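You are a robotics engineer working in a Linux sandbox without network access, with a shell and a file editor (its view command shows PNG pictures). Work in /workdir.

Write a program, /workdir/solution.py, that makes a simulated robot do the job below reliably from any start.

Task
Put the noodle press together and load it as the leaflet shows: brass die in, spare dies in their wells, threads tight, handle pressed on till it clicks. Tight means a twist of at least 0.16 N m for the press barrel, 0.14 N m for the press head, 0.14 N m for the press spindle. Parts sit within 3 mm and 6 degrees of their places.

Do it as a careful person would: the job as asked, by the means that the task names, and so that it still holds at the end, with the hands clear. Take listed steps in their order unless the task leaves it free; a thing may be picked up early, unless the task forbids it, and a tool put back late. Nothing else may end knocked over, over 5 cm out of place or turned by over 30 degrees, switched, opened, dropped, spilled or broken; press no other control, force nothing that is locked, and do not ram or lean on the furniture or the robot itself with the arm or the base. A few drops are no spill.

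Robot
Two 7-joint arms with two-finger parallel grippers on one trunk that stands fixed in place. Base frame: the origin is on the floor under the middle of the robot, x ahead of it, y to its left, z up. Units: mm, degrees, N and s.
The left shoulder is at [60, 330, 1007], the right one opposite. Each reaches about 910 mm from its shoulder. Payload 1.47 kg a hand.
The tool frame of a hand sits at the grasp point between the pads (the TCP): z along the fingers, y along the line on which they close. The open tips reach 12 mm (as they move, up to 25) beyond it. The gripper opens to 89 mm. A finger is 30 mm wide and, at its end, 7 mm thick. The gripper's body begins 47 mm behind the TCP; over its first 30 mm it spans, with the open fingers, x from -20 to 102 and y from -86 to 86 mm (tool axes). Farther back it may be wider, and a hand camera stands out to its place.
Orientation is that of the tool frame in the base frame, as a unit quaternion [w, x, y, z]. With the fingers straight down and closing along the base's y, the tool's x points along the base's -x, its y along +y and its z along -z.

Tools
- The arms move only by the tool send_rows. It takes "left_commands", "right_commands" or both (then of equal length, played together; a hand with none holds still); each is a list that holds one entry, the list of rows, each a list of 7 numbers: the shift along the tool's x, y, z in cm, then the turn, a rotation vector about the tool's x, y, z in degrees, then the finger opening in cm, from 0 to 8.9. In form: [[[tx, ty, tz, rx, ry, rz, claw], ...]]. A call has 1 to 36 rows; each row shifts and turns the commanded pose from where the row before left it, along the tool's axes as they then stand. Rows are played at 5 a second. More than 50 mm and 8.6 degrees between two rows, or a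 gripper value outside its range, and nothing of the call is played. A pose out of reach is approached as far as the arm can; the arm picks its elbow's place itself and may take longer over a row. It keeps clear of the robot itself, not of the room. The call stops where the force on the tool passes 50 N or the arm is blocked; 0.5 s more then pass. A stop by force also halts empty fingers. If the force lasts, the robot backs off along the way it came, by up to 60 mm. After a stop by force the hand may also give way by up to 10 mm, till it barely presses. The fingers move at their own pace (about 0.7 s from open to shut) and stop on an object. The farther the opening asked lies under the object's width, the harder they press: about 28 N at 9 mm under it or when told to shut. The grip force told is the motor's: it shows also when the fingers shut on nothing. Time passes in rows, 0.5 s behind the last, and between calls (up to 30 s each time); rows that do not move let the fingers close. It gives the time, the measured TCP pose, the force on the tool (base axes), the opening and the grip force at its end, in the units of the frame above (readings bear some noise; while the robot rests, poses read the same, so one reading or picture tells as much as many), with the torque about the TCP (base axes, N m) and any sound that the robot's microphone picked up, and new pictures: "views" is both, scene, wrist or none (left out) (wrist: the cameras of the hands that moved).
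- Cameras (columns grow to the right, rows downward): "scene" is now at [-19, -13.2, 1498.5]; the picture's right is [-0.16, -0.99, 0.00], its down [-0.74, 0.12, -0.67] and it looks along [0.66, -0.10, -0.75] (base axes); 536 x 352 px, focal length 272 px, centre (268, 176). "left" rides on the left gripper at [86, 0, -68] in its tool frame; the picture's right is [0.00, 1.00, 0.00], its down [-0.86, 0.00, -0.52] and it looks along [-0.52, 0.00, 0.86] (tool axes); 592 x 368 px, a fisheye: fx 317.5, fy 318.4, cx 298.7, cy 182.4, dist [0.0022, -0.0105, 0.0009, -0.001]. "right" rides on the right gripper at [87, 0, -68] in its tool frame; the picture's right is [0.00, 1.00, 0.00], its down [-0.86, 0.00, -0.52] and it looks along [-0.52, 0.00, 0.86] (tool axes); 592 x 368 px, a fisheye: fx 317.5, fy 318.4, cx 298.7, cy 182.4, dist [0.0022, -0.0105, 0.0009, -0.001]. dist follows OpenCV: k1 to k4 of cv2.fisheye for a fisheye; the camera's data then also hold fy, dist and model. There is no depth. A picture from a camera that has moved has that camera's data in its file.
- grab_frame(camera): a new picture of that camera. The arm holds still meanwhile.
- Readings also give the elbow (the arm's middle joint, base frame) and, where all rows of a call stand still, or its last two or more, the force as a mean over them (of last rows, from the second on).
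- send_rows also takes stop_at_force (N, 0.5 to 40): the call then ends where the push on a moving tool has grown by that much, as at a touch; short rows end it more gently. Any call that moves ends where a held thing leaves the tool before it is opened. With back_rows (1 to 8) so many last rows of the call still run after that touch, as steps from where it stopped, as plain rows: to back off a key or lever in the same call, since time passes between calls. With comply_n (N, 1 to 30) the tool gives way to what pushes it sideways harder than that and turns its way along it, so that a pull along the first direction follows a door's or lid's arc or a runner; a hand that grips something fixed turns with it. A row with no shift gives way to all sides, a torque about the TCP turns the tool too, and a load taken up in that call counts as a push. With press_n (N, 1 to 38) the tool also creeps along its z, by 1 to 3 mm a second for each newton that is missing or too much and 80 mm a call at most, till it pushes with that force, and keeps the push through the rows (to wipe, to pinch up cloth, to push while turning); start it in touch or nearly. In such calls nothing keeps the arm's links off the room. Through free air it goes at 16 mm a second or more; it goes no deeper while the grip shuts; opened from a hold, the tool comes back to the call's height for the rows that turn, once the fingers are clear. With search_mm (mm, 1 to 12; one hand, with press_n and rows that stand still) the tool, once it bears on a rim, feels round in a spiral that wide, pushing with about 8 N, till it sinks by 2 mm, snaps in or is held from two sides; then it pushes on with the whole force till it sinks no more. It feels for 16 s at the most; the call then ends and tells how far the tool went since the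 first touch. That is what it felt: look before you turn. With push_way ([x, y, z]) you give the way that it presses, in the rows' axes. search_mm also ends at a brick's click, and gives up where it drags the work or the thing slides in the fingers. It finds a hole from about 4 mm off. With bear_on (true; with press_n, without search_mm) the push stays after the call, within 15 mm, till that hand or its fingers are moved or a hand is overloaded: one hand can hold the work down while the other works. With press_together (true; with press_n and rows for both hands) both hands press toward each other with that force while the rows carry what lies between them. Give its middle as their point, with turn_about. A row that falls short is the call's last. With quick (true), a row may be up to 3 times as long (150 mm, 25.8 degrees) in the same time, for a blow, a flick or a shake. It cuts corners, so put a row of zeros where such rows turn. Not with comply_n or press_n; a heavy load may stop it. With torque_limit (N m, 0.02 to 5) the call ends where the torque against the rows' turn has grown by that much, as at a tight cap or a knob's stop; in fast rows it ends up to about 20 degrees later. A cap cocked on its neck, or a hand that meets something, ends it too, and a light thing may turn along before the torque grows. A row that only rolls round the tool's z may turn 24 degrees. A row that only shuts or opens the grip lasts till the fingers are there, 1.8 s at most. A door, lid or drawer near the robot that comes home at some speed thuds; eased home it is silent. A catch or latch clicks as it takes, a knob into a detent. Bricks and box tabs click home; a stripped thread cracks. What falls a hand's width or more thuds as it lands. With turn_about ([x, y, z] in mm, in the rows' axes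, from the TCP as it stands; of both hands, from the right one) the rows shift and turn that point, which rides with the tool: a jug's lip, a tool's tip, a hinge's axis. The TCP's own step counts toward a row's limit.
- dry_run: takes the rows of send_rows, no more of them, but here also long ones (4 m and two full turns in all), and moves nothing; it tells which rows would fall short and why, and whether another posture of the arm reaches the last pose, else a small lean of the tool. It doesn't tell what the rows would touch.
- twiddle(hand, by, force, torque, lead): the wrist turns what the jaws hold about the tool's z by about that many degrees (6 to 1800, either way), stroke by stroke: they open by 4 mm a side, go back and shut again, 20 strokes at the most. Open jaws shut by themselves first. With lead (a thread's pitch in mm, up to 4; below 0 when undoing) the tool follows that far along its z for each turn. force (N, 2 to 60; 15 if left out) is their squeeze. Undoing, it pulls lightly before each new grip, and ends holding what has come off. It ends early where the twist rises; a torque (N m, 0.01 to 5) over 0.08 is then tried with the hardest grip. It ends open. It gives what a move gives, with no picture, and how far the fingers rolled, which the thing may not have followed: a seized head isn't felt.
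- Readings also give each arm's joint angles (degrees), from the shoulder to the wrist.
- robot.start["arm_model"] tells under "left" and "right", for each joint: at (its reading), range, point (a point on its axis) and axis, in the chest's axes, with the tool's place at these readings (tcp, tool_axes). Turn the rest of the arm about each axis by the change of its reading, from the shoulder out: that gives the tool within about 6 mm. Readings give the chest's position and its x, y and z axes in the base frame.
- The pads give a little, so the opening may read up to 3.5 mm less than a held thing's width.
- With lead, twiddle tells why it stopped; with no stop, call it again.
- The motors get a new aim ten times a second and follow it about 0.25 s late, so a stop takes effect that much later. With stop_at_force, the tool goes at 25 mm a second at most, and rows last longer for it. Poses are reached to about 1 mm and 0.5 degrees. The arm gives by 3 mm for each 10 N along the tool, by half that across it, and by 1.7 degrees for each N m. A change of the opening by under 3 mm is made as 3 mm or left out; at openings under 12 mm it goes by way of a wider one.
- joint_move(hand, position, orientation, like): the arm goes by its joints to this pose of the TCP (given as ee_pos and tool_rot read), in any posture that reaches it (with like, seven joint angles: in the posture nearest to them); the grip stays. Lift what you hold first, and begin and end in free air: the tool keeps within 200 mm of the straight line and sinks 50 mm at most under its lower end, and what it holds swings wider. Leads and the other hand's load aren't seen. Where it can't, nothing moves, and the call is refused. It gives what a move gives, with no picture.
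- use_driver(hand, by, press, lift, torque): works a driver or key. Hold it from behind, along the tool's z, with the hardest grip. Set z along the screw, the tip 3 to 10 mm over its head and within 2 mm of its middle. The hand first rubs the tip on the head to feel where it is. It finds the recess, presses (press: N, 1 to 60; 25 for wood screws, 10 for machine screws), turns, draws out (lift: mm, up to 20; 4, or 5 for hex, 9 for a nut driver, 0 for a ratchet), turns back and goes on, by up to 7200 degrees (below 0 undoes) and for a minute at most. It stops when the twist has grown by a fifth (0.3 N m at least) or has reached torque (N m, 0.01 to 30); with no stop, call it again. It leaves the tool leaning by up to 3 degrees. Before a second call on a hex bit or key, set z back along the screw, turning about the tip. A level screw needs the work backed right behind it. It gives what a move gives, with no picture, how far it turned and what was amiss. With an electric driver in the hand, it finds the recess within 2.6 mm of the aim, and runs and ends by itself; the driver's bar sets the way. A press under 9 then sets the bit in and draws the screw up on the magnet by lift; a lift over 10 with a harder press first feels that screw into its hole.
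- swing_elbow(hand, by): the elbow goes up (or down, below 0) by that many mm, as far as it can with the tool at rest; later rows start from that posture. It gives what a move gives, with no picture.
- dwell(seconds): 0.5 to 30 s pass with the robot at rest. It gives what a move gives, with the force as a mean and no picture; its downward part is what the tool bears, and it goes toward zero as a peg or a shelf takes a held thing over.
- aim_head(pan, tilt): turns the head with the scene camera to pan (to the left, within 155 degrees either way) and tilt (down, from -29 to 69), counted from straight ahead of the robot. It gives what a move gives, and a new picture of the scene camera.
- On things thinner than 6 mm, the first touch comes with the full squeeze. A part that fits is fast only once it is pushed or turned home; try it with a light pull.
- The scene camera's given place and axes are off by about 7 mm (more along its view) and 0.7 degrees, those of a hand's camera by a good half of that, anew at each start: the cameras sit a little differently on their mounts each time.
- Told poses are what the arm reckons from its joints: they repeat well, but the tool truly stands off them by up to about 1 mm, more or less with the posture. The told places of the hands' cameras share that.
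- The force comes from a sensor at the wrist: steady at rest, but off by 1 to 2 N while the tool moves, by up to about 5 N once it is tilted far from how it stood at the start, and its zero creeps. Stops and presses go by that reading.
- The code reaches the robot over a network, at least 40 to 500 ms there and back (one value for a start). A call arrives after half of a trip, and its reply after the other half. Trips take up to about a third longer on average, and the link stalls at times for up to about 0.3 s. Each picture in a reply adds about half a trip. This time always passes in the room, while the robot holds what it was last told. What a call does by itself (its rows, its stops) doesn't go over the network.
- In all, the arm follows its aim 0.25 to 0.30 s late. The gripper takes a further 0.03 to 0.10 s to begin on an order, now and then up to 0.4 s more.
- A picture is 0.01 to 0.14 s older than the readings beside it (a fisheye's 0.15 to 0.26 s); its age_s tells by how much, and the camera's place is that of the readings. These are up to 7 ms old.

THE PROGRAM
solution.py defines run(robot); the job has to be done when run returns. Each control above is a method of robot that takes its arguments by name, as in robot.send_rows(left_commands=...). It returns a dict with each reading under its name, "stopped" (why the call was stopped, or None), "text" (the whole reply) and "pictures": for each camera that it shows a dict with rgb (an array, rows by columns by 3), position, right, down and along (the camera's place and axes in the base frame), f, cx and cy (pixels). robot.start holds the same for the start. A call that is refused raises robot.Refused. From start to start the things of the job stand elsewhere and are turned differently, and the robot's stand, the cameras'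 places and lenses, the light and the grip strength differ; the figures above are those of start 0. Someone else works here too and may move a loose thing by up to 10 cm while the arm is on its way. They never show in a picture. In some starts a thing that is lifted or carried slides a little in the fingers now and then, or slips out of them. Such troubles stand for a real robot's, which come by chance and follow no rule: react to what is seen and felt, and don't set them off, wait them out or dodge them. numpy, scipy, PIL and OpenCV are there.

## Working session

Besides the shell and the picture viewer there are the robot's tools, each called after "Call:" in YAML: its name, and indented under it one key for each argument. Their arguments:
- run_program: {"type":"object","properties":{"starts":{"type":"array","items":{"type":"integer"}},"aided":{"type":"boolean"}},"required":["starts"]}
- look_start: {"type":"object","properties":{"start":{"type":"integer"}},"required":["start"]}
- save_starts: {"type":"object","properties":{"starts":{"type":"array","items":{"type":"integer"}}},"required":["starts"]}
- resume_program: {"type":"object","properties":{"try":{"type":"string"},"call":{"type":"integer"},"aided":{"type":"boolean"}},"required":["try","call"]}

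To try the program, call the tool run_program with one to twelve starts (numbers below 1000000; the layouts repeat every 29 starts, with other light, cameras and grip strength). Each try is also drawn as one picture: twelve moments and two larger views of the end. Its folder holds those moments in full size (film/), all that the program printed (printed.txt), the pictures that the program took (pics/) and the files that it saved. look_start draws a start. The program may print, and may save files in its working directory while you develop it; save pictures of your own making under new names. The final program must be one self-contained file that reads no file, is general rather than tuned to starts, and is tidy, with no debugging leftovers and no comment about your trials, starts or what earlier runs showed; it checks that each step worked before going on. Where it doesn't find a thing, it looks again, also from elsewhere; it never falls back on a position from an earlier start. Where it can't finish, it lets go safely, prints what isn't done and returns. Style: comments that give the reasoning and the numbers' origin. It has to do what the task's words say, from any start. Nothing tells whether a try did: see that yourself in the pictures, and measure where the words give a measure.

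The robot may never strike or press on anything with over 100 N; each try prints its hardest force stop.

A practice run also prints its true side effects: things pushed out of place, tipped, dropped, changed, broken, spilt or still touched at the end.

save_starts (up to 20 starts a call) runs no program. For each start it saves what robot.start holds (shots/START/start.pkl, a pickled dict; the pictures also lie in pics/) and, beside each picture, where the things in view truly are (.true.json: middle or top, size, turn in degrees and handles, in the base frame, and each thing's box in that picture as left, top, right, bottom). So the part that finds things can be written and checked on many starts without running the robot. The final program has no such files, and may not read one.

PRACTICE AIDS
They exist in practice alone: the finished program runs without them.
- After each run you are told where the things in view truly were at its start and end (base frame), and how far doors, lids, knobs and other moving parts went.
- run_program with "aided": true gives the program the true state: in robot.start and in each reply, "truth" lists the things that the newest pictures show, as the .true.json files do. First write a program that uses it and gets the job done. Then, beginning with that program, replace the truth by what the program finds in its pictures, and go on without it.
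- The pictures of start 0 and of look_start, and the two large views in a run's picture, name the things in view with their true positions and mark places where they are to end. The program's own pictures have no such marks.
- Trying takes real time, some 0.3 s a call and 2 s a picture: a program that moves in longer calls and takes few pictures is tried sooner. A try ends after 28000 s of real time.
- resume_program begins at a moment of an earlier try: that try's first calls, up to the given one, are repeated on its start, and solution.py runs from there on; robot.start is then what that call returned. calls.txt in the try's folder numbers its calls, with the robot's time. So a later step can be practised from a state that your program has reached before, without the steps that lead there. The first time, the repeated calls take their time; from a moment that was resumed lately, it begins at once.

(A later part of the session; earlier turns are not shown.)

```bash
cd /workdir && cat new/b_arm.py new/e_plan.py
```

```text
# ---------------------------------------------------------------- the arms

class Arm:
    # By the arm model the wrist lies 247 mm behind the TCP and 76 mm off the tool's axis, and is
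    # at most 649 mm from the shoulder.  The last 15 mm are slow and soft, so they are not used.
    STRETCH = 634
    ROLL = 155      # the last joint turns 175 degrees either way from the arm's own plane

    def __init__(self, robot, side):
        self.robot, self.side = robot, side
        self.sign = 1 if side == "left" else -1
        start = robot.start
        self.shoulder = (np.array(start["chest position"]) + np.array(start["chest axes"]).T
                         @ start["arm_model"][side]["point"][0])
        self.mount = None       # the camera's shift and turn against its told seat
        self.hold = None
        self.heard = []
        self.take(start)
        self.gap = self.read("finger_gap")
        self.sync()

    def take(self, reply):
        self.reply = reply
        if reply.get("heard"):
            self.heard.append(str(reply["heard"]))

    def read(self, key):
        return np.array(self.reply[f"{self.side}_{key}"], float)

    def force(self):
        """The mean over the still rows where the last call had them."""
        return self.read("mean force" if f"{self.side}_mean force" in self.reply else "contact_force")

    def twist(self, point):
        """Torque on the tool about the upright line through this point."""
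        return self.read("torque")[2] + np.cross((self.read("ee_pos") - point) / 1000, self.force())[2]

    def hand(self):
        w, x, y, z = self.read("tool_rot")
        return Spot(self.read("ee_pos"), Rotation.from_quat([x, y, z, w]).as_matrix())

    def sync(self):
        """Count further rows from the measured pose, which cancels the arm's sag."""
        self.aim = self.hand()

    def radial(self, point):
        return bearing(point - self.shoulder)

    def posed(self, hand):
        heading = self.radial(hand.foot) + wrap(bearing(hand.axes[:, 1]) + 90 - self.radial(hand.foot))
        return Pose(hand.foot, heading, np.degrees(np.arctan2(hand.axes[2, 0], -hand.axes[2, 2])))

    def now(self):
        return self.posed(self.hand())

    def aimed(self):
        return self.posed(self.aim)

    def check_hold(self):
        """The part has to be between the jaws.  Their pads give by 2 mm, and dough by 6."""
        if self.hold is not None and (self.read("finger_force") < 0.8
                                      or abs(self.read("finger_gap") + 2.5 - self.hold.part.width) > 5.5):
            name, self.hold = self.hold.part.name, None
            raise Trouble(f"the {name} is not in the {self.side} hand")

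    def reaches(self, pose):
        """For each place in `pose`."""
        z = pose.axes[:, 2]
        wrist = pose.p - 247 * z - self.shoulder
        stretch = np.hypot(wrist @ z, np.linalg.norm(np.cross(wrist, z), axis=-1) - 76)
        return (stretch <= self.STRETCH) & (np.abs(pose.heading - self.radial(pose.p)) <= self.ROLL)

    def play(self, poses, gap=None, rest=0, **options):
        """One row for each pose, then `rest` still rows.  Returns why it stopped, or None."""
        self.gap = self.gap if gap is None else gap
        rows, (p, axes) = [], self.aim
        for pose in poses:
            # The robot rounds shifts to 0.1 mm; rounding here keeps that from adding up.
            shift = np.round(axes.T @ (pose.p - p), 1)
            turn = np.round(rotvec(axes.T @ pose.axes), 2)
            rows.append([*(shift / 10).tolist(), *turn.tolist(), float(self.gap) / 10])
            p, axes = p + axes @ shift, axes @ turned(turn)
        rows += [[0.0] * 6 + [float(self.gap) / 10]] * rest
        self.aim = Spot(p, axes)
        for first in range(0, len(rows), 36):
            commands = {f"{self.side}_commands": [rows[first:first + 36]]}
            self.take(self.robot.send_rows(**commands, **options))
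            if self.reply["stopped"]:
                self.sync()
                break
        if gap is None:
            self.check_hold()
        return self.reply["stopped"]

    def move(self, *ways, step=45, rest=1, **options):
        """Through these poses, in rows of at most `step` mm and 8 degrees."""
        ways, poses = [self.aimed(), *ways], []
        for a, b in zip(ways, ways[1:]):
            rows = max(np.linalg.norm(b.p - a.p) / step, np.hypot(b.heading - a.heading, b.lean - a.lean) / 8)
            poses += [a.toward(b, share) for share in spaced(0, 1, 1 / max(rows, 1))]
        return self.play(poses, rest=rest, **options)

    def go(self, *ways, **options):
        """A move through free air, which has to arrive."""
        stopped = self.move(*ways, rest=2, **options)
        off = np.linalg.norm(self.hand().foot - ways[-1].p)
        self.sync()
        if stopped or off > 6:
            raise Trouble(f"the {self.side} hand did not arrive ({stopped or f'{off:.0f} mm off'})")

    def settle(self, pose):
        """Take out what the last move left, down to the joints' dead band."""
        for _ in range(2):
            self.sync()
            if np.linalg.norm(self.aim.foot - pose.p) > 0.5:
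                self.move(pose)

    def grip(self, gap, hold=None):
        """Set the jaws; `hold` is what they then have to have between them."""
        if self.play([], gap=gap, rest=3):      # a soft part can end the call before the jaws are there
            self.play([], gap=gap, rest=3)
        self.hold = hold
        self.check_hold()
        self.sync()

    def unwind(self, pose):
        """Go by the joints, into the posture with the elbow up and the last joint mid-range."""
        x, y, z, w = Rotation.from_matrix(pose.axes).as_quat().tolist()
        radial = float(self.radial(pose.p))
        like = [-self.sign * radial, 35, 0, 90, 0, 55, self.sign * (pose.heading - radial)]
        self.take(self.robot.joint_move(hand=self.side, position=pose.p.tolist(),
                                        orientation=[w, x, y, z], like=[float(a) for a in like]))
        self.sync()

    def look(self):
        picture = self.robot.grab_frame(camera=self.side)["pictures"][self.side]
        mount = np.zeros(6) if self.mount is None else self.mount
        return View(picture, self.hand().foot, float(self.read("finger_gap")), mount)


def route(bench, arm, goal, gap):
    """The cheapest way to `goal`, on a grid that is strung along the straight way.  Every step
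    costs its length times a toll.  The toll keeps 20 to 30 mm from things; it keeps an empty hand
    above the tallest loose part, and a load low and back from the table's edge, in case it falls."""
    start, hold = arm.now(), arm.hold
    balls = np.vstack([hand_balls(hold.part.width), hold.balls()]) if hold else hand_balls(max(arm.gap, gap))
    ahead, (levels, rest) = (goal.p - start.p) * (1, 1, 0), divmod(goal.p[2] - start.p[2], 14)
    turn = np.hypot(goal.heading - start.heading, goal.lean - start.lean)
    line = [start.toward(goal._replace(p=start.p + ahead + rest * UP), share) for share in
            np.linspace(0, 1, int(max(np.linalg.norm(ahead) / (20 if hold else 30), turn / 7, 2)) + 2)]
    side = unit(bearing(ahead) + 90 if np.linalg.norm(ahead) > 60 else arm.radial(start.p))
    offsets = lattice(np.arange(-6, 7), np.arange(-30, 31)) @ np.array([23 * side, 14 * UP])
    first, last = len(offsets) // 2, len(offsets) // 2 + int(levels)
    toll, room = np.full((2, len(line), len(offsets)), np.inf)
    for i, pose in enumerate(line):
        pose = pose.moved(offsets)
        height = pose.p[:, 2] + (balls[:, :3] @ pose.axes[2] - balls[:, 3]).min() - bench.table
        usable = arm.reaches(pose) & (height > 8) & (height < 310)
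        usable[first] |= i == 0
        usable[last] |= i == len(line) - 1
        pose, height = pose._replace(p=pose.p[usable]), height[usable]
        room[i, usable] = free = bench.clearance(pose, balls)
        toll[i, usable] = 1 + 300 * (free < 3) + (
            (np.maximum(20 - free, 0) / 4) ** 2 + height / 40
            + np.maximum(min(start.p[0], goal.p[0]) - pose.p[:, 0], 0) / 10 if hold else
            (np.maximum(30 - free, 0) / 6) ** 2 + np.maximum(110 - height, 0) / 25)

    shape, toll, room = (len(line), 13, 61), toll.ravel(), room.ravel()
    points = (np.array([pose.p for pose in line])[:, None] + offsets).reshape(-1, 3)
    nodes = np.flatnonzero(np.isfinite(toll))
    reached = np.array(np.unravel_index(nodes, shape)).T[:, None] + lattice((0, 1), (-1, 0, 1), (-1, 0, 1))
    inside = ((reached >= 0) & (reached < shape)).all(2)
    a, b = nodes[np.nonzero(inside)[0]], np.ravel_multi_index(reached[inside].T, shape)
    cost = (np.linalg.norm(points[a] - points[b], axis=1) + 3) * (toll[a] + toll[b])
    _, before = dijkstra(coo_matrix((cost, (a, b)), (len(toll),) * 2), indices=first, return_predecessors=True)
    path = [len(toll) - len(offsets) + last]
    while before[path[0]] >= 0:
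        path.insert(0, before[path[0]])
    if path[0] != first or room[path].min() < min(3, room[first] - 2, room[path[-1]] - 2):
        raise Trouble(f"no free way for the {arm.side} hand")
    ways = np.array([[*points[node], *line[node // len(offsets)][1:]] for node in path])
    ways[1:-1] = (ways[:-2] + 2 * ways[1:-1] + ways[2:]) / 4    # round off the grid's corners
    return [Pose(way[:3], *way[3:]) for way in ways[1:]]


# ---------------------------------------------------------------- choosing a grip

class Plan(NamedTuple):
    arm: Arm
    hold: Hold
    put: Pose           # where the hand sets the part in, or down
    sweep: float = 0    # how far it turns there, clockwise
    take: float = 0     # its heading at the pick, counted from the part's way
    tilt: float = 0     # of the part at the pick, counted toward the heading
    opening: float = 0

    def grasp(self, spot):
        radial = self.arm.radial(spot.foot)
        return self.hold.pose(spot.foot, radial + wrap(spot.way + self.take - radial), self.tilt)

    def rise(self):
        """The lift that takes the fingertips 15 mm over the part."""
        axes = tool(0, self.hold.lean - self.tilt)
        tubes = self.hold.spot(Spot(np.zeros(3), axes)).tubes(SHAPES[self.hold.part.name])
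        return (extent(tubes, UP) - tip(self.hold.part.width) * axes[2, 2] + 15 * abs(axes[2, 0]) + 15) * UP


class Planner:
    """Finds the hand, lean and headings that serve both at the pick and at the put.  Far places
    are only reached with a leaning tool, and a part keeps its lean in the hand.  Each choice is
    (cost, plan); leaning, turning away from straight ahead and tight room all cost."""
    LEANS = [*range(-40, -9, 3), -5, 0, 5, *range(10, 62, 3)]     # beyond these the hand meets the table
    NONE = (np.inf, None)

    def __init__(self, bench, arms):
        self.bench, self.arms = bench, arms

    @staticmethod
    def leaning(lean):
        """Under 10 degrees the fingers hide what the camera is to see."""
        return max(abs(lean), 20 - abs(lean)) ** 2 / 80

    def at_press(self, arm, hold):
        part, bench = hold.part, self.bench
        radial = arm.radial(bench.target(part.name, 0))
        if part.name in WELLS:
            # The wrist has to lean away from the tall press.
            outward = bench.stand.way + 90 * np.sign(WELLS[part.name][1]) + 180 * (hold.lean > 0)
            options = [(abs(off) / 5, radial + wrap(outward + off - radial), 0) for off in range(-50, 51, 10)]
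        elif part.pitch:
            options = [((120 - sweep) / 8, radial + sweep / 2, sweep) for sweep in (120, 100, 80)]
        elif part.name == "handle":
            options = [(0, radial + 55, 110)]   # a square comes round every 90 degrees; the rest tightens
        else:
            options = [(abs(off) / 5, radial + off, 0) for off in (0, 20, -20)]
        # The fingertips are meant to come close to the press; the rest of the hand is not.
        balls = hand_balls(part.width + 12)
        balls = balls[(balls[:, 3] > 10) | (balls[:, 2] < 15) & (part.name in WELLS)]
        feet = np.array([bench.target(part.name, height) for height in (part.rest, part.rim + 20)])
        for cost, first, sweep in sorted(options) if self.LEANS[0] <= hold.lean <= self.LEANS[-1] else []:
            poses = [hold.pose(feet, first - turn) for turn in {0, sweep / 2, sweep}]
            if all(arm.reaches(pose).all() for pose in poses) and all(
                    bench.clearance(pose, balls + (0, 0, 0, 9) * (balls[:, 3:] > 10), part.name).min() > 3
                    for pose in poses):
                return cost + self.leaning(hold.lean), Plan(arm, hold, hold.pose(feet[0], first), sweep)
        return self.NONE

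    def ends(self, part, tilt, lean):
        """The tilts, with their costs, at which a part can be let go that the hand has at `tilt` while
        it leans by `lean`.  Within about half of its tipping angle it falls onto its foot.  If the
        hand cannot turn it that far, it is laid down on its side or as it was."""
        standing = 0.6 * np.degrees(np.arctan2(2 * SHAPES[part.name].tubes[0, 6], part.height))
        ends = [(end, end) for end in np.arange(0, standing, 6) if part.name != "spindle"]
        ends += [(100 + 2 * end, end) for end in sorted({*part.lies, 180}) if end < abs(tilt) + 20]
        ends = [(cost, end * (np.sign(tilt) or 1)) for cost, end in ends]
        return [(cost + self.leaning(lean + tilt - end), end) for cost, end in ends
                if self.LEANS[0] <= lean + tilt - end <= self.LEANS[-1]]

    def on_table(self, arm, hold, tilt, near):
        """Set a part down at this tilt, on a free place.  One that is left lying gets its top toward
        the robot's side, from where the next grip can raise it."""
        part, bench = hold.part, self.bench
        turns = np.arange(-120, 121, 40) if abs(tilt) < 45 else np.array([-120, 120]) - 180 * (tilt < 0)
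        places = lattice(np.arange(600, 720, 30), arm.sign * np.arange(60, 520, 30), [bench.table])
        away = np.linalg.norm(places - near, axis=1) / 20 + (places[:, 0] - 600) / 15
        away += np.maximum(105 - bench.room(places + 10 * UP, part.name), 0)
        balls = np.vstack([hand_balls(part.width + 12), hold.balls()])
        for place, turn in product(places[np.argsort(away)[:6]], sorted(wrap(turns), key=abs)):
            heading = arm.radial(place) + turn
            pose = hold.pose(resting(part.name, place, heading, tilt).foot, heading, tilt)
            both = pose.moved(np.array([0, 60])[:, None] * UP)
            if arm.reaches(both).all() and bench.clearance(both, balls, part.name).min() > 8:
                return 0, Plan(arm, hold, pose)
        return self.NONE

    def taken(self, plan, tilt):
        """The plan, with the best heading and opening for the pick."""
        arm, part = plan.arm, plan.hold.part
        spot = self.bench.loose[part.name]
        if part.name == "handle" and tilt % 180 == 0:
            # Jaws that close askew swing the bar nearly into line, which lets a far one be
            # reached.  To be stood on its end, though, it has to be quite straight.
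            skews = range(-40, 41, 10) if abs(wrap(plan.hold.lean - plan.put.lean, 180)) < 45 else [0]
            options = [(abs(skew), side + skew, 46 + 0.9 * abs(skew)) for side in (0, 180) for skew in skews]
        else:
            takes = [180 * (tilt < 0)] if tilt % 180 else range(0, 360, 10)
            options = [(0, take, part.width + 16) for take in takes]
        near, best = plan.put.heading - plan.sweep / 2 - arm.radial(plan.put.p), self.NONE
        for cost, take, opening in options:
            plan = plan._replace(take=take, tilt=tilt, opening=opening)
            pose = plan.grasp(spot)
            cost += abs(pose.heading - arm.radial(pose.p) - near) / 12
            both = pose.moved(np.array([0 * UP, plan.rise()]))
            if cost < best[0] and arm.reaches(both).all():
                skip = (part.name, "holder") if part.name == "spindle" else (part.name,)
                room = self.bench.clearance(both, hand_balls(opening), *skip).min()
                cost += 2 * max(0, 14 - room)
                if room > 2 and cost < best[0]:
                    best = cost, plan
        return best

    def carry(self, part, to_press):
        """How to take a loose part to the press, or to a free place; None if there is no way."""
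        spot, best = self.bench.loose[part.name], self.NONE
        tilt = round(spot.tilt)
        for lean, arm, tilt in product(sorted(self.LEANS, key=self.leaning), self.arms, {tilt, -tilt}):
            # Each hand prefers its own side of the press.
            cost = self.leaning(lean) + max(0, arm.sign * (self.bench.stand.foot[1] - spot.foot[1])) / 10
            for more, end in [(0, tilt)] if to_press else self.ends(part, tilt, lean):
                hold = Hold.planned(part, lean + tilt, tilt, end) if cost + more < best[0] else None
                if hold is None:
                    continue
                put, plan = self.at_press(arm, hold) if to_press else self.on_table(arm, hold, end, spot.foot)
                if cost + more + put < best[0]:
                    take, plan = self.taken(plan, tilt)
                    if cost + more + put + take < best[0]:
                        best = cost + more + put + take, plan
        return best[1]

    def rid(self, arm):
        """How to set down what a hand holds, or None."""
        hold, now = arm.hold, arm.now()
        for _, end in sorted(self.ends(hold.part, hold.lean - now.lean, now.lean)):
            plan = self.on_table(arm, hold, end, now.p)[1]
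            if plan is not None:
                return plan.put
        return None

    def in_place(self, part, busy):
        """How to turn a part that is on the press already."""
        options = [(cost + 12 * (arm is not busy), plan) for arm, lean in product(self.arms, range(10, 50, 3))
                   for cost, plan in [self.at_press(arm, Hold.planned(part, lean))]]
        plan = min(options, key=lambda option: option[0])[1]
        if plan is None:
            raise Trouble(f"no hand can turn the {part.name}")
        return plan
```

```bash
cd /workdir && cat new/f_job.py
```

```text
# ---------------------------------------------------------------- the job

class Job:
    TRIES = 8       # for each step; a fallen part can take three of them to get back on its feet
    # Where to try a part when it lands on its opening's rim: rings of about its clearance.
    PROBES = [0 * UP] + [radius * unit(angle) for radius, step in ((1.3, 90), (2.6, 45))
                         for angle in range(0, 360, step)]

    def __init__(self, robot):
        self.robot = robot
        self.bench = Bench()
        self.arms = [Arm(robot, "left"), Arm(robot, "right")]
        self.eyes = Eyes(self.bench)
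        self.planner = Planner(self.bench, self.arms)
        self.busy = self.arms[1]    # the arm that is over the work; the other one is parked
        self.surveys = 0
        self.tables = {}        # the table's height as each camera has measured it
        self.twists = {}        # the greatest that each thread has borne

    # ---- moving about ----

    def home(self, arm):
        return Pose(self.bench.point(540, arm.sign * 420, 240), 0.0, 20.0)

    def park(self, arm):
        self.travel(arm, self.home(arm))
        if np.abs(arm.read("joint angles")[[2, 4]]).max() > 40:     # the elbow has wandered
            arm.unwind(self.home(arm))

    def travel(self, arm, goal, gap=None):
        if self.busy is not arm:
            self.park(self.busy)
        self.busy = arm
        arm.go(*route(self.bench, arm, goal, arm.gap if gap is None else gap), gap=gap)

    def backed(self, arm, pose, distance):
        """The pose, drawn back along the fingers by as much of this as there is reach and room."""
        poses = pose.moved(-np.linspace(distance, 0, 10)[:, None] * pose.axes[:, 2])
        good = arm.reaches(poses) & (self.bench.clearance(poses, hand_balls(70)) > 10)
        return pose._replace(p=poses.p[good.argmax()]) if good.any() else pose

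    # ---- looking ----

    def survey(self):
        """Both cameras look over their halves of the table, each time from somewhat elsewhere."""
        ahead, aside = ((0, 0), (-40, 50), (0, -40))[self.surveys % 3]
        self.surveys += 1
        views = []
        for arm in sorted(self.arms, key=lambda arm: arm is not self.busy):
            own = []
            for y, lean in ((50, 50), (160, 36), (270, 50), (380, 36))[::1 if arm is self.busy else -1]:
                place = self.bench.point(600 + ahead, arm.sign * (y + aside) - 50, 280)
                self.travel(arm, Pose(place, 0.0, lean), gap=60)
                own.append(arm.look())
            if arm.mount is None:
                arm.mount = self.eyes.seat(own)
            views += own
        self.eyes.survey(views)

    def regard(self, arm, point, distance, swing=0, least=15, aside=0):
        """A view of a point with the least lean that serves, or None."""
        heading = arm.radial(point) + swing
        for lean in range(least, 62, 5):
            # The point is kept a little above the picture's middle, off the fingers.
            ahead = View.SEAT + distance * np.array([-0.45, 0, 0.89]) + (0, aside, 0)
            pose = Pose(point - tool(heading, lean) @ ahead, heading, lean)
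            if arm.reaches(pose) and self.bench.clearance(pose, hand_balls(60))[0] > 20:
                self.travel(arm, pose, gap=60)
                return arm.look()
        return None

    def inspect(self, arm, part):
        """Look down into a part's opening, and measure the press anew."""
        least = (35, 25, 15)[self.surveys % 3]      # after trouble, with the glare elsewhere
        for distance in range(190, 360, 40):
            view = self.regard(arm, self.bench.target(part.name, part.rim), distance, 0, least)
            if view is not None:
                self.eyes.refit(view)
                return view
        raise Trouble(f"the {arm.side} camera cannot get over the press")

    def calibrate(self, arm):
        """Views of the stand from several sides and heights, with it in the middle and at the
        sides of the picture, fix the camera's true mount and the table's height."""
        views = [self.regard(arm, self.bench.target("", 10), *how) for how in (
            (270, 0, 25, -150), (270, 0, 25, 150), (240, 60, 25), (220, 20, 45), (215, 0, 15), (240, -60, 25))]
        views = [view for view in views if view is not None]
        if len(views) < 3:
            raise Trouble(f"the {arm.side} camera cannot get round the stand")
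        arm.mount, self.bench.stand = self.eyes.calibrate(views, arm.mount)
        self.tables[arm.side] = self.bench.stand.foot[2]
        self.bench.stand = self.bench.stand.moved((self.bench.table - self.bench.stand.foot[2]) * UP)
        self.bench.level(np.mean(list(self.tables.values())))

    def get_ready(self):
        if self.bench.stand is None:
            self.survey()
        for arm in self.arms[::-1]:
            if arm.side not in self.tables:
                self.calibrate(arm)

    # ---- picking up and setting down ----

    def pick(self, plan):
        arm, part, bench = plan.arm, plan.hold.part, self.bench
        name, rise = part.name, plan.rise()
        # First from high enough to clear the part if it has been moved a little, then from close by.
        for back, span in ((80, 42), (0, 6)):
            self.travel(arm, self.backed(arm, plan.grasp(bench.loose[name]).moved(rise), back), gap=plan.opening)
            spot, likeness = self.eyes.locate(arm.look(), name, span)
            if likeness < self.eyes.SEEN * LOOKS[name][0] / 0.7 or np.linalg.norm(spot.foot - bench.loose[name].foot) > 12:
                raise Trouble(f"the {name} is no longer where it was")
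            bench.loose[name] = spot
        pose = plan.grasp(spot)
        arm.go(pose.moved(rise - 8 * UP))
        if arm.move(pose, step=5, stop_at_force=6) and arm.now().p[2] > pose.p[2] + 3:
            raise Trouble(f"the fingers met something on their way down to the {name}")
        if not arm.reply["stopped"]:
            arm.settle(pose)
        else:
            arm.move(arm.now().moved(UP))       # off the table, so that the jaws can close
        self.eyes.fallen.add(name)
        if plan.opening > part.width + 21:      # a bar that is swung into line rides up on the pads
            arm.grip(0)
            arm.grip(part.width + 8)
        # Rigid parts get the full squeeze.  Dough dents from 7 N; 6 mm under its width is 3 N.
        arm.grip(part.width - 6 if name == "dough" else 0, plan.hold)
        view = arm.look()
        spot, likeness = self.eyes.locate(view, name, 4)
        if likeness < 0.5 * self.eyes.SEEN:
            arm.grip(plan.opening)
            raise Trouble(f"the {name} sits wrongly in the jaws")
        arm.hold = plan.hold.measured(view.hand, spot)
        del bench.loose[name]
        # So low that it stays on its foot if it slips.  The spindle's holder is 17 mm high.
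        arm.go(arm.now().moved((11 + 17 * (name == "spindle")) * UP), step=10)

    def let_go(self, arm):
        plan = Plan(arm, arm.hold, arm.now(), tilt=arm.hold.lean - arm.now().lean)
        arm.grip(arm.hold.part.width + 12)
        arm.go(arm.now().moved(plan.rise()), step=12)

    def set_down(self, arm, pose):
        """Carry the held part to this pose on the table and leave it there."""
        name = arm.hold.part.name
        self.travel(arm, pose.moved((14 + 17 * (name == "spindle")) * UP))
        arm.move(pose.moved(-6 * UP), step=2, stop_at_force=3)
        self.bench.loose[name] = self.bench.settled(name, arm.hold.spot(arm.hand()))
        self.let_go(arm)

    def examine(self, name):
        """Look at a fallen part from three sides."""
        middle = self.bench.loose[name].place(SHAPES[name].middle)
        arm = min(self.arms, key=lambda arm: np.linalg.norm(middle - arm.shoulder) - 100 * (arm is self.busy))
        views = [self.regard(arm, middle, 210, *how) for how in ((-55, 10), (55, 10), (0, 30))]
        views = [view for view in views if view is not None]
        if views:
            self.eyes.study(views, name)

    def stand_up(self, part):
        """Take a part to a free place, and turn it toward upright on the way."""
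        if part.name == "head" and self.bench.loose["head"].tilt > 1:
            part = part._replace(width=62, band=(0, 12.5))      # its disc covers the knob
        plan = self.planner.carry(part._replace(low=part.band[0] + 2 if part.band[0] else -np.inf), False)
        if plan is None:
            raise Trouble(f"no hand can take the {part.name} where it is")
        self.pick(plan)
        self.set_down(plan.arm, plan.put)

    def fetch(self, part):
        """Pick a part up and carry it to just over its opening, and measure the press from there."""
        bench, name = self.bench, part.name
        for _ in range(6):
            if name not in bench.loose:
                self.eyes.fallen.add(name)
                raise Trouble(f"the {name} is not to be seen")
            if name in self.eyes.fallen:
                self.examine(name)
            # Only a part that rests flat on the table sits in the hand as it is reckoned to.
            # The spindle cannot stand there, and goes in as it is taken.
            spot = bench.loose[name]
            flat = resting(name, bench.point(0, 0), 0, part.lies[0] * (name == "spindle" and spot.tilt > 1))
            ready = abs(spot.tilt - flat.tilt) < 1 and abs(spot.foot[2] - flat.foot[2]) < 1
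            plan = self.planner.carry(part, True) if ready else None
            if plan is not None:
                break
            self.stand_up(part)
        else:
            raise Trouble(f"the {name} cannot be brought to where a hand can use it")
        arm = plan.arm
        if name in WELLS:
            self.inspect(arm, part)
        self.pick(plan)
        self.travel(arm, arm.hold.pose(bench.target(name, part.rim + 14), plan.put.heading))
        view = arm.look()
        arm.hold, stand = self.eyes.slide(view, arm.hold), bench.stand
        self.eyes.refit(view, arm.hold)
        if name in WELLS:       # from so low, the picture only tells that the press is still there
            bench.stand = stand
        return plan

    def foot_height(self, arm):
        return arm.hand().place(arm.hold.foot)[2] - self.bench.table

    def lower(self, plan, offset, height, force=4):
        """Let the part down beside its target by `offset` until it touches or its foot is at
        `height`.  Tells the foot's height."""
        arm, part = plan.arm, plan.hold.part

        def pose(height):
            return arm.hold.pose(self.bench.target(part.name, height) + offset, plan.put.heading)

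        if self.foot_height(arm) < part.rim + 4:
            arm.go(arm.now().moved((part.rim + 5 - self.foot_height(arm)) * UP), step=5)
        arm.go(pose(part.rim + 5), step=10)
        arm.settle(pose(part.rim + 5))
        arm.move(pose(height), step=1.5, stop_at_force=force)
        return self.foot_height(arm)

    def set_in(self, part):
        """Dies, dough and piston are lowered into their openings and let go."""
        bench, name = self.bench, part.name
        # One that has fallen and is not seen lying about may have fallen into its place.
        if name in bench.loose and np.linalg.norm(bench.loose[name].foot - bench.target(name, part.home)) < 6:
            del bench.loose[name]
        for _ in range(3):
            if name in bench.loose:
                plan = self.fetch(part)
                if not any(self.lower(plan, offset, part.rest - 3 * (name in WELLS)) < part.rest + 2.5
                           for offset in self.PROBES):
                    raise Trouble(f"the {name} does not go in")
                self.let_go(plan.arm)
                bench.fit(name, part.home)
            if self.eyes.seated(self.inspect(self.busy, part), name):
                return
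            if name not in bench.loose:
                self.eyes.fallen.add(name)
                break
        raise Trouble(f"the {name} is not in its place")

    # ---- threads ----

    def turn(self, arm, axis, heading, step, pitch=0.0, **options):
        """Turn the hand about the upright line through `axis`, following a thread's pitch."""
        start = arm.aimed()
        poses = [Pose(axis + turned(angle * UP) @ (start.p - axis) + pitch * angle / 360 * UP,
                      start.heading + angle, start.lean) for angle in spaced(0, heading - start.heading, step)]
        return arm.play(poses, **options)

    def tight(self, name):
        """1.6 times what is asked: that margin is about eight times the reading's noise."""
        return self.twists.get(name, 0) >= 1.6 * PARTS[name].tight

    def tighten(self, plan, axis, zero, name):
        """Go on in steps of 2 degrees, of 0.07 N m at most, while the hand has sweep left."""
        arm = plan.arm
        while not self.tight(name) and arm.aimed().heading > plan.put.heading - plan.sweep + 1:
            self.turn(arm, axis, arm.aimed().heading - 2, 2, rest=3)
            self.twists[name] = max(self.twists.get(name, 0), arm.twist(axis) - zero)

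    def engage(self, part):
        """Set a part on its thread and give it a first turn; a light pull tells if it has caught."""
        plan = self.fetch(part)
        arm = plan.arm
        for offset in self.PROBES:
            if self.lower(plan, offset, part.rest - 5) > part.rest + 3.5:
                continue
            arm.move(arm.aimed().moved(-1.5 * UP))
            self.turn(arm, self.bench.target("", 0) + offset, plan.put.heading - plan.sweep, 7, part.pitch,
                      torque_limit=0.13)
            arm.sync()
            before, angle = arm.now(), plan.put.heading - arm.now().heading
            arm.move(before.moved(5 * UP), step=1.5, rest=2)    # the arm gives: about 4 N
            if arm.now().p[2] < before.p[2] + 3:
                arm.move(before)
                self.bench.fit(part.name, part.rest - part.pitch * angle / 360)
                return self.let_go(arm)
        raise Trouble(f"the {part.name}'s thread does not catch")

    def screw_on(self, part):
        """Stroke by stroke, since the tool's own axis cannot be set upright that far out."""
        bench, name = self.bench, part.name
        if name not in bench.fitted:
            self.engage(part)
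        plan = self.planner.in_place(part, self.busy)
        arm, first, height = plan.arm, plan.put.heading, bench.fitted[name].foot[2]
        self.travel(arm, plan.hold.pose(bench.target("", height), first).moved(plan.rise()), gap=part.width + 12)
        self.eyes.refit(arm.look())
        axis, seated = bench.target("", 0), 0
        pose = plan.hold.pose(bench.target("", height), first)
        if arm.move(pose, step=5, stop_at_force=6):
            raise Trouble(f"the fingers met something on their way down to the {name}")
        # The pads may slip, so up to a turn more is allowed for.  On the thin spindle they slip
        # before it is as tight as wanted; the handle finishes that.
        for _ in range(int(((height - part.home) / part.pitch + 1) * 360 / plan.sweep) + 2):
            arm.sync()
            arm.move(plan.hold.pose(bench.target("", height), first), rest=2)
            arm.grip(0, plan.hold)
            # A stop takes effect 0.25 s late, so the stroke is slow where the seat may come.
            near = height - part.home < part.pitch * (plan.sweep + 40) / 360
            stopped = self.turn(arm, axis, first - plan.sweep, 3.4 if near else 7, part.pitch, torque_limit=0.13)
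            height = max(height - part.pitch * (first - arm.now().heading) / 360, part.home)
            bench.fit(name, height)
            arm.grip(part.width + 12)
            if stopped and near:
                # The sensor's zero changes with the wrist's turn, so it is read here, with open jaws.
                zero = arm.twist(axis)
                arm.grip(0, plan.hold)
                self.tighten(plan, axis, zero, name)
                arm.grip(part.width + 12)
            seated += height == part.home or bool(stopped and near)
            if self.tight(name) or name == "spindle" and seated > 1:
                bench.fit(name, part.home)
                return arm.go(arm.now().moved(plan.rise()), step=12)
            self.turn(arm, axis, first, 8)
        raise Trouble(f"the {name} does not get tight")

    # ---- the handle ----

    def key(self, plan, offset):
        """Turn the handle on the spindle's top under a light push until it drops onto the square."""
        arm, part, axis = plan.arm, plan.hold.part, self.bench.target("", 0) + offset
        top = self.lower(plan, offset, part.rest - 4, force=3)
        if top > part.rim - 6:
            arm.move(arm.aimed().moved(-3 * UP))
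            for heading in spaced(plan.put.heading, plan.put.heading - plan.sweep, 4):
                self.turn(arm, axis, heading, 4, rest=2)
                if self.foot_height(arm) < top - 2.2:
                    break
            arm.sync()
            arm.move(arm.now().moved((part.rest - 4 - self.foot_height(arm)) * UP), step=1.5, stop_at_force=5)
        return self.foot_height(arm) < part.rim - 7

    def fit_handle(self, part):
        bench = self.bench
        if part.name not in bench.fitted:
            plan = self.fetch(part)
            arm, rounds = plan.arm, 0
            arm.heard.clear()
            for offset in self.PROBES:
                # Like a ratchet: when the sweep is used up, the handle is lifted and set on anew.
                while rounds < 4 and self.key(plan, offset):
                    axis = bench.target("", 0) + offset
                    self.tighten(plan, axis, arm.twist(axis), "spindle")
                    rounds = 4 if self.tight("spindle") or self.clicked(arm) else rounds + 1
                if rounds == 4:
                    break
            else:
                raise Trouble("the handle does not find the spindle's square")
            bench.fit(part.name, part.rest, arm.hold.spot(arm.hand()).way)
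            self.let_go(arm)
        self.click(part)

    @staticmethod
    def clicked(arm):
        return any("snap" in sound or "click" in sound for sound in arm.heard)

    def click(self, part):
        """The pads would slide on the hub, so the shut fingertips push on its top."""
        arm, top = self.busy, self.bench.target("", part.rest + part.height)
        heading = arm.radial(top)
        for lean in range(8, 50, 2):    # leaning, they touch with their low edge
            pose = Pose(top - tool(heading, lean) @ (-14, 0, tip(0)), heading, lean)
            if arm.reaches(pose.moved(15 * UP)):
                break
        self.travel(arm, pose.moved(15 * UP), gap=0)
        arm.grip(0)
        arm.move(pose.moved(-6 * UP), step=1.5, stop_at_force=4)
        # The arm gives about 1 mm for each N.  A catch takes 35 N at most, and the robot stops at 50.
        for _ in range(18):
            if self.clicked(arm) or arm.force()[2] > 42:
                break
            arm.move(arm.aimed().moved(arm.force() * (0.3, 0.3, 0) - 3 * UP), rest=3)
        arm.move(pose.moved(15 * UP), step=10)
        arm.sync()
        if not self.clicked(arm):
            raise Trouble("the handle has not clicked")

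    # ---- trouble ----

    def free_hand(self):
        """Leave what the hand holds where it is safe, and lift the hand off the work."""
        arm = self.busy
        arm.sync()
        if arm.hold is not None and not arm.move(arm.now().moved(25 * UP), step=4, stop_at_force=5):
            part = arm.hold.part
            if part.name == "spindle" and "holder" in self.bench.loose and abs(arm.hold.lean) < 62:
                holder = self.bench.loose["holder"].foot
                pose = arm.hold.pose(holder, arm.radial(holder))
            else:
                pose = self.planner.rid(arm)
            if pose is not None:
                return self.set_down(arm, pose)
        # It is fast on the press, or gone.
        arm.grip(min(max(arm.read("finger_gap") + 12, arm.gap), 89))
        arm.move(arm.now().moved(30 * UP), step=6, stop_at_force=10)
        arm.sync()

    def attempt(self, step, *arguments):
        """Whether the step got done; after any trouble the hand is freed and the table looked over."""
        for attempt in range(self.TRIES):
            try:
                if attempt:
                    self.free_hand()
                    self.survey()
                step(*arguments)
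                return True
            except (Trouble, self.robot.Refused) as trouble:
                print(f"Trouble: {trouble}.")
        return False

    def work(self):
        for arm in self.arms:
            arm.unwind(self.home(arm))
        left = list(PARTS)
        if self.attempt(self.get_ready):
            for name, part in PARTS.items():
                step = self.screw_on if part.pitch else self.fit_handle if name == "handle" else self.set_in
                # Each part of the press needs those before it; the spare dies need none.
                if (name == left[0] or name in WELLS) and self.attempt(step, part):
                    left.remove(name)
        if self.busy.hold is not None:
            self.attempt(self.free_hand)
        self.attempt(self.park, self.busy)
        left += [f"{name}'s thread" for name, part in PARTS.items()
                 if name not in left and self.twists.get(name, 0) < part.tight]
        print(f"Not done: {', '.join(left)}." if left else "The press is assembled and loaded.")


def run(robot):
    Job(robot).work()
```

```bash
cd /workdir && cat dev/devlog.py dev/sum.py dev/errs.py dev/lib.py dev/ed.py; ls dev
```

```text
# ======== development logging (not part of the final program) ========
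import pickle, sys, time, os
LOG = open("log.txt", "w", buffering=1)
np.set_printoptions(suppress=True, precision=1, linewidth=250, floatmode="fixed")
LONG = {"stand": "noodle press stand", "barrel": "press barrel", "dough": "dough roll", "piston": "press piston",
        "head": "press head", "spindle": "press spindle", "handle": "press handle"}
SHORT = {v: k for k, v in LONG.items()}
TRUE, COUNT, JOB, T0 = {}, [0], [], time.time()
_print = print


def print(*a):
    _print(*a); _print("!!", *a, file=LOG)


def log(*a): _print(*a, file=LOG)


def caller():
    f, out, name = sys._getframe(2), [], ""
    while f:
        if isinstance(f.f_locals.get("self"), Job) and f.f_code.co_name not in ("attempt", "work", "run", "w"):
            out.append(f.f_code.co_name)
            if not name: name = f.f_locals["part"].name if isinstance(f.f_locals.get("part"), Part) else f.f_locals.get("name", "") if f.f_code.co_name == "examine" else ""
        f = f.f_back
    return [o for o in out if o[0] != "<"], name


def err(name, spot):
    t = TRUE.get(name)
    if not t: return ""
    h = 60 if name == "stand" else PARTS[name].height
    e = spot.place(h / 2 * UP) - t["centre"]
    return f"err{e}" + (f" tilt {spot.tilt:.0f}/{t['tilt']} way {spot.way:.0f}/{t['yaw']}" if t["tilt"] > 2 or spot.tilt > 2 or name == "handle" else "")


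def _look(self):
    r = self.robot.grab_frame(camera=self.side)
    pic = r["pictures"][self.side]
    truth = {SHORT.get(t["name"], t["name"]): t for t in r.get("truth", [])}
    who, name = caller()
    for n, t in truth.items():
        if n in TRUE and n != name and np.linalg.norm(np.subtract(t["centre"], TRUE[n]["centre"])) > 4:
            log("   TRUTH MOVED", n, TRUE[n]["centre"], t["centre"], t["tilt"])
    TRUE.update(truth)
    COUNT[0] += 1
    f = f"v{COUNT[0]:03d}_{self.side[0]}_{who[0]}_{name.replace(' ', '_')}"
    cv2.imwrite(f + ".png", pic["rgb"][..., ::-1])
    b = JOB[0].bench
    hold = self.hold and (self.hold.part.name, *self.hold[1:])
    pickle.dump(dict(pic={k: v for k, v in pic.items() if k != "rgb"}, truth=truth, known=dict(TRUE), side=self.side, tag=who[0] + " " + name,
                     tcp=tuple(self.hand()), gap=float(self.read("finger_gap")), hold=hold, mount=self.mount, table=b.table,
                     stand=b.stand and tuple(b.stand), leaflet=b.leaflet and tuple(b.leaflet), loose={k: tuple(v) for k, v in b.loose.items()},
                     fitted={k: tuple(v) for k, v in b.fitted.items()}, fallen=set(JOB[0].eyes.fallen), twists=dict(JOB[0].twists),
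                     mounts=[a.mount for a in JOB[0].arms], tables=dict(JOB[0].tables), calls=CALLS[0]), open(f + ".pkl", "wb"))
    LAST[0] = f
    return View(pic, self.hand().foot, float(self.read("finger_gap")), np.zeros(6) if self.mount is None else self.mount)


LAST, CALLS = [""], [0]
Arm.look = _look


def after(cls, name, tell):
    old = getattr(cls, name)

    def w(self, *a, **k):
        t = time.time()
        out = old(self, *a, **k)
        s = tell(self, out, *a, **k)
        if s: log(s + (f" [{time.time() - t:.0f}s]" if time.time() - t > 3 and cls is not Arm else ""))
        return out
    setattr(cls, name, w)


def _play(self, out, poses, gap=None, rest=0, **o):
    who, name = caller()
    r, now = self.reply, self.now()
    if who[0] == "travel" and not out: return
    s = (f" {'<'.join(who[:2])} t{r['t']:.0f} {self.side[0]} n{len(poses)} h{now.heading:.0f} l{now.lean:.0f} d{self.hand().foot - self.aim.foot} F{self.force()} "
         f"Tz{self.read('torque')[2]:.2f} g{self.read('finger_gap')}/{self.read('finger_force'):.0f}")
    if self.hold is not None: s += f" foot{JOB[0].foot_height(self):.1f}"
    return s + f" {(out or '')[out.find(':') + 1 if out else 0:][:50]} {r.get('heard') or ''}"


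after(Arm, "play", _play)
_like = Sight.likeness
LK = [0]


def _lk(self, spot):
    out = _like(self, spot); LK[0] = out[0]; return out


Sight.likeness = _lk
after(Eyes, "locate", lambda s, o, v, n, sp: f"* {LAST[0]} locate lk{o[1]:.2f} {err(n, o[0])}")
after(Eyes, "refit", lambda s, o, v, h=None: f"* {LAST[0]} refit lk{LK[0]:.2f} {err('stand', s.bench.stand)}")
after(Eyes, "slide", lambda s, o, v, h: f"* {LAST[0]} slide lk{LK[0]:.2f} by{o.foot - h.foot} {err(h.part.name, o.spot(v.hand))}")
after(Eyes, "seated", lambda s, o, v, n: f"* {LAST[0]} seated {o} lk{LK[0]:.2f} true {TRUE.get(n, {}).get('centre')} {TRUE.get(n, {}).get('tilt')} stand {TRUE.get('stand', {}).get('centre')}")
after(Eyes, "calibrate", lambda s, o, v, m: f"* calibrate n{len(v)} mount{o[0]} {err('stand', o[1])} z{o[1].foot[2]:.1f}")
after(Eyes, "survey", lambda s, o, v: f"* {LAST[0]} survey stand {s.bench.stand.foot} {err('stand', s.bench.stand)} leaflet {s.bench.leaflet and s.bench.leaflet.foot}\n" + "\n".join(
    f"     {n} {p.foot} t{p.tilt:.0f} {err(n, p)}" for n, p in s.bench.loose.items()))
_plan = lambda s, o, p, *a: f"* plan {p.name} " + (f"{o.arm.side} lean{o.hold.lean:.0f} tilt{o.tilt} take{o.take} foot{o.hold.foot} put{o.put.p} h{o.put.heading:.0f} l{o.put.lean:.0f} sw{o.sweep}" if o else "NONE") + f" real{time.time() - T0:.0f}"
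after(Planner, "carry", _plan)
after(Planner, "in_place", _plan)
after(Job, "tighten", lambda s, o, *a: f"* tighten zero {a[2]:.2f} {a[3]} {s.twists.get(a[3], 0):.3f}")
_init = Job.__init__


def _job_init(self, robot):
    JOB.append(self)
    TRUE.update({SHORT.get(t["name"], t["name"]): t for t in robot.start.get("truth", [])})
    _init(self, robot)


Job.__init__ = _job_init
after(Eyes, "study", lambda s, o, v, n: f"* {LAST[0]} study n{len(v)} lk{LK[0]:.2f} {s.bench.loose[n].foot} {err(n, s.bench.loose[n])}")
import sys,re,collections,glob,numpy as np
D=collections.defaultdict(list)
for f in sum([sorted(glob.glob(f'/workdir/runs/{a}*/log.txt')) for a in sys.argv[1:]],[]):
    L=open(f).read().split('\n'); r=f.split('/')[-2]
    print(r,[re.sub(r' \[.*','',l[15:]) for l in L if l.startswith('* tighten')],'snaps',sum('snap' in l for l in L),'lowers',sum(l.startswith(' lower') and 'force' in l for l in L), [l.split()[-1] for l in L if re.search('crack|thud',l)])
    for l in L:
        m=re.match(r'\* (v\d+)_\w_(\S+) (\w+) lk(\S+) .*?err\[(.*?)\]',l)
        if m and float(m[4])>.12: D[m[3],m[2]].append([float(m[4]),*map(float,m[5].split()),r[9:]+'/'+m[1]])
for k in sorted(D):
    n=[d[-1] for d in D[k]]; a=np.array([d[:-1] for d in D[k]]); xy=np.hypot(a[:,1],a[:,2])
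    if a[:,0].min()<.42 or xy.max()>2 or np.abs(a[:,3]).max()>2: print(*k,len(a),'lk min %.2f'%a[:,0].min(),n[a[:,0].argmin()],'xy max %.1f'%xy.max(),n[xy.argmax()],'z %.1f'%np.abs(a[:,3]).max(),n[np.abs(a[:,3]).argmax()])
import sys,re,glob,numpy as np,collections
D=collections.defaultdict(list)
for f in sum([sorted(glob.glob(f'/workdir/runs/{a}*/log.txt')) for a in sys.argv[1:]],[]):
    L=[l for l in open(f).read().split('\n')]; r=f.split('/')[-2][9:]; k=0
    for l in L:
        if l.startswith('* plan'): k=0; m=re.search(r'lean(\S+)',l); lean=int(m[1]) if m else 0
        m=re.match(r'\* (v\d+)_\w_(\w+?)_(\S+) (locate|slide) lk(\S+) .*?err\[(.*?)\]',l)
        if m and float(m[5])>.15:
            e=np.array(list(map(float,m[6].split()))); 
            D[m[3],k if m[4]=='locate' else 3].append([np.hypot(*e[:2]),e[2],lean,r+'/'+m[1]]); k+=1
for n in sorted({k[0] for k in D}):
    print(n.ljust(11),' | '.join('rms %.1f max %.1f (%s l%d)'%(np.sqrt(np.mean([d[0]**2 for d in D[n,k]])),*[max(D[n,k])[i] for i in (0,3,2)]) for k in range(4)))
    print('            z:',[(d[1],d[3]) for d in D[n,3] if abs(d[1])>1.2])
import pickle, glob, time, sys, os
for f in os.environ.get('MODS','a_head c_view d_eyes b_arm e_plan f_job').split(): exec(compile(open(f'/workdir/new/{f}.py').read(), f, 'exec'))
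np.set_printoptions(suppress=True, precision=2, linewidth=200)
NONE = np.zeros((0, 8))
def load(f, mount=np.zeros(6)):
    d = pickle.load(open(f, 'rb')); pic = dict(d['pic']); pic['rgb'] = cv2.imread(f[:-3] + 'png')[..., ::-1]
    v = View(pic, d['tcp'][0], d['gap'], mount); v.d = d; v.f = f
    return v
def views(run, pat, mounts=None):
    return [load(f, mounts[f.split('/')[-1][5]] if mounts else np.zeros(6)) for f in sorted(glob.glob(f'/workdir/runs/{run}/v*{pat}.pkl'))]
def draw(v, items, sc=2, crop=None, text=''):
    im = cv2.resize(np.ascontiguousarray(v.picture['rgb'][..., ::-1]), None, fx=sc, fy=sc, interpolation=cv2.INTER_CUBIC)
    allp=[]
    for name, spot, *others in items:
        e = finger_edges(v.gap)[::3] if isinstance(name,str) and name=='fingers' else v.visible(SHAPES[name] if isinstance(name,str) else name, spot, others[0] if others else NONE, 3)[0]
        for u in v.traced(e, spot)[0]:
            cv2.circle(im, (int(round((u.real + .5) * sc - .5)), int(round((u.imag + .5) * sc - .5))), 1, (255, 255, 0), -1); allp.append(u)
    if crop:
        c=np.mean(allp)*sc if allp else 300+200j; im=cv2.copyMakeBorder(im,crop,crop,crop,crop,0); im=im[int(c.imag)+crop//2:int(c.imag)+crop//2+crop,int(c.real)+crop//2:int(c.real)+crop//2+crop].copy()
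    t=v.f[14:-4].replace('start','')
    for i,s in enumerate([t,text]):
        cv2.putText(im, s, (3, 13+15*i), 0, .42, (0, 0, 0), 3); cv2.putText(im, s, (3, 13+15*i), 0, .42, (0, 255, 255), 1)
    return im
def sheet(ims, cols, out='/tmp/m.png'):
    ims=list(ims)
    while len(ims) % cols: ims.append(0 * ims[0])
    cv2.imwrite(out, np.vstack([np.hstack(ims[i:i + cols]) for i in range(0, len(ims), cols)]))
def true_spot(t, name):
    h = 60 if name == 'stand' else PARTS[name].height
    return Spot.at(np.array(t['centre']) - h / 2 * UP, t['yaw'] + (90 if name == 'stand' else 0))
RUNS=[f'028_start{i}' for i in range(100,112)]
def state(f):
    """(view, bench, hold) as they were when this picture was taken"""
    f = glob.glob('/workdir/runs/' + f + '*.pkl')[0] if not f.endswith('.pkl') else f
    d = pickle.load(open(f, 'rb')); v = load(f, d['mount'] if d['mount'] is not None else np.zeros(6))
    b = Bench(); b.table = d['table']; b.stand = d['stand'] and Spot(*d['stand']); b.leaflet = d['leaflet'] and Spot(*d['leaflet'])
    b.loose = {k: Spot(*s) for k, s in d['loose'].items()}; b.fitted = {k: Spot(*s) for k, s in d['fitted'].items()}
    return v, b, d['hold'] and Hold(PARTS[d['hold'][0]], *d['hold'][1:])
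def sub(f,a,b):
    f='/workdir/new/'+{'a':'a_head','b':'b_arm','c':'c_view','d':'d_eyes','e':'e_plan','f':'f_job'}[f]+'.py'
    s=open(f).read(); assert s.count(a)==1,(f,s.count(a),a); open(f,'w').write(s.replace(a,b))
def between(f,a,z,b):
    """replace from the start of a up to (not including) z"""
    f='/workdir/new/'+{'a':'a_head','b':'b_arm','c':'c_view','d':'d_eyes','e':'e_plan','f':'f_job'}[f]+'.py'
    s=open(f).read(); assert s.count(a)==1,(f,s.count(a),a); i=s.index(a); j=s.index(z,i) if z else len(s); open(f,'w').write(s[:i]+b+s[j:])
core.py
devlog.py
ed.py
errs.py
ex1.py
ex10.py
ex2.py
ex3.py
ex4.py
ex5.py
ex6.py
ex7.py
ex8.py
ex9.py
geo1.py
geo2.py
geo3.py
geo4.py
geo5.py
layouts.pkl
lib.py
lib0.py
lib1.py
log.txt
m0.pkl
m1.pkl
mont.py
mount24r.npy
mounts.pkl
plan_test.py
sum.py
t1.py
t10.py
t11.py
t12.py
t13.py
t14.py
t15.py
t16.py
t17.py
t18.py
t2.py
t3.py
t4.py
t5.py
t6.py
t7.py
t8.py
t9.py
vis0.py
x1.py
```

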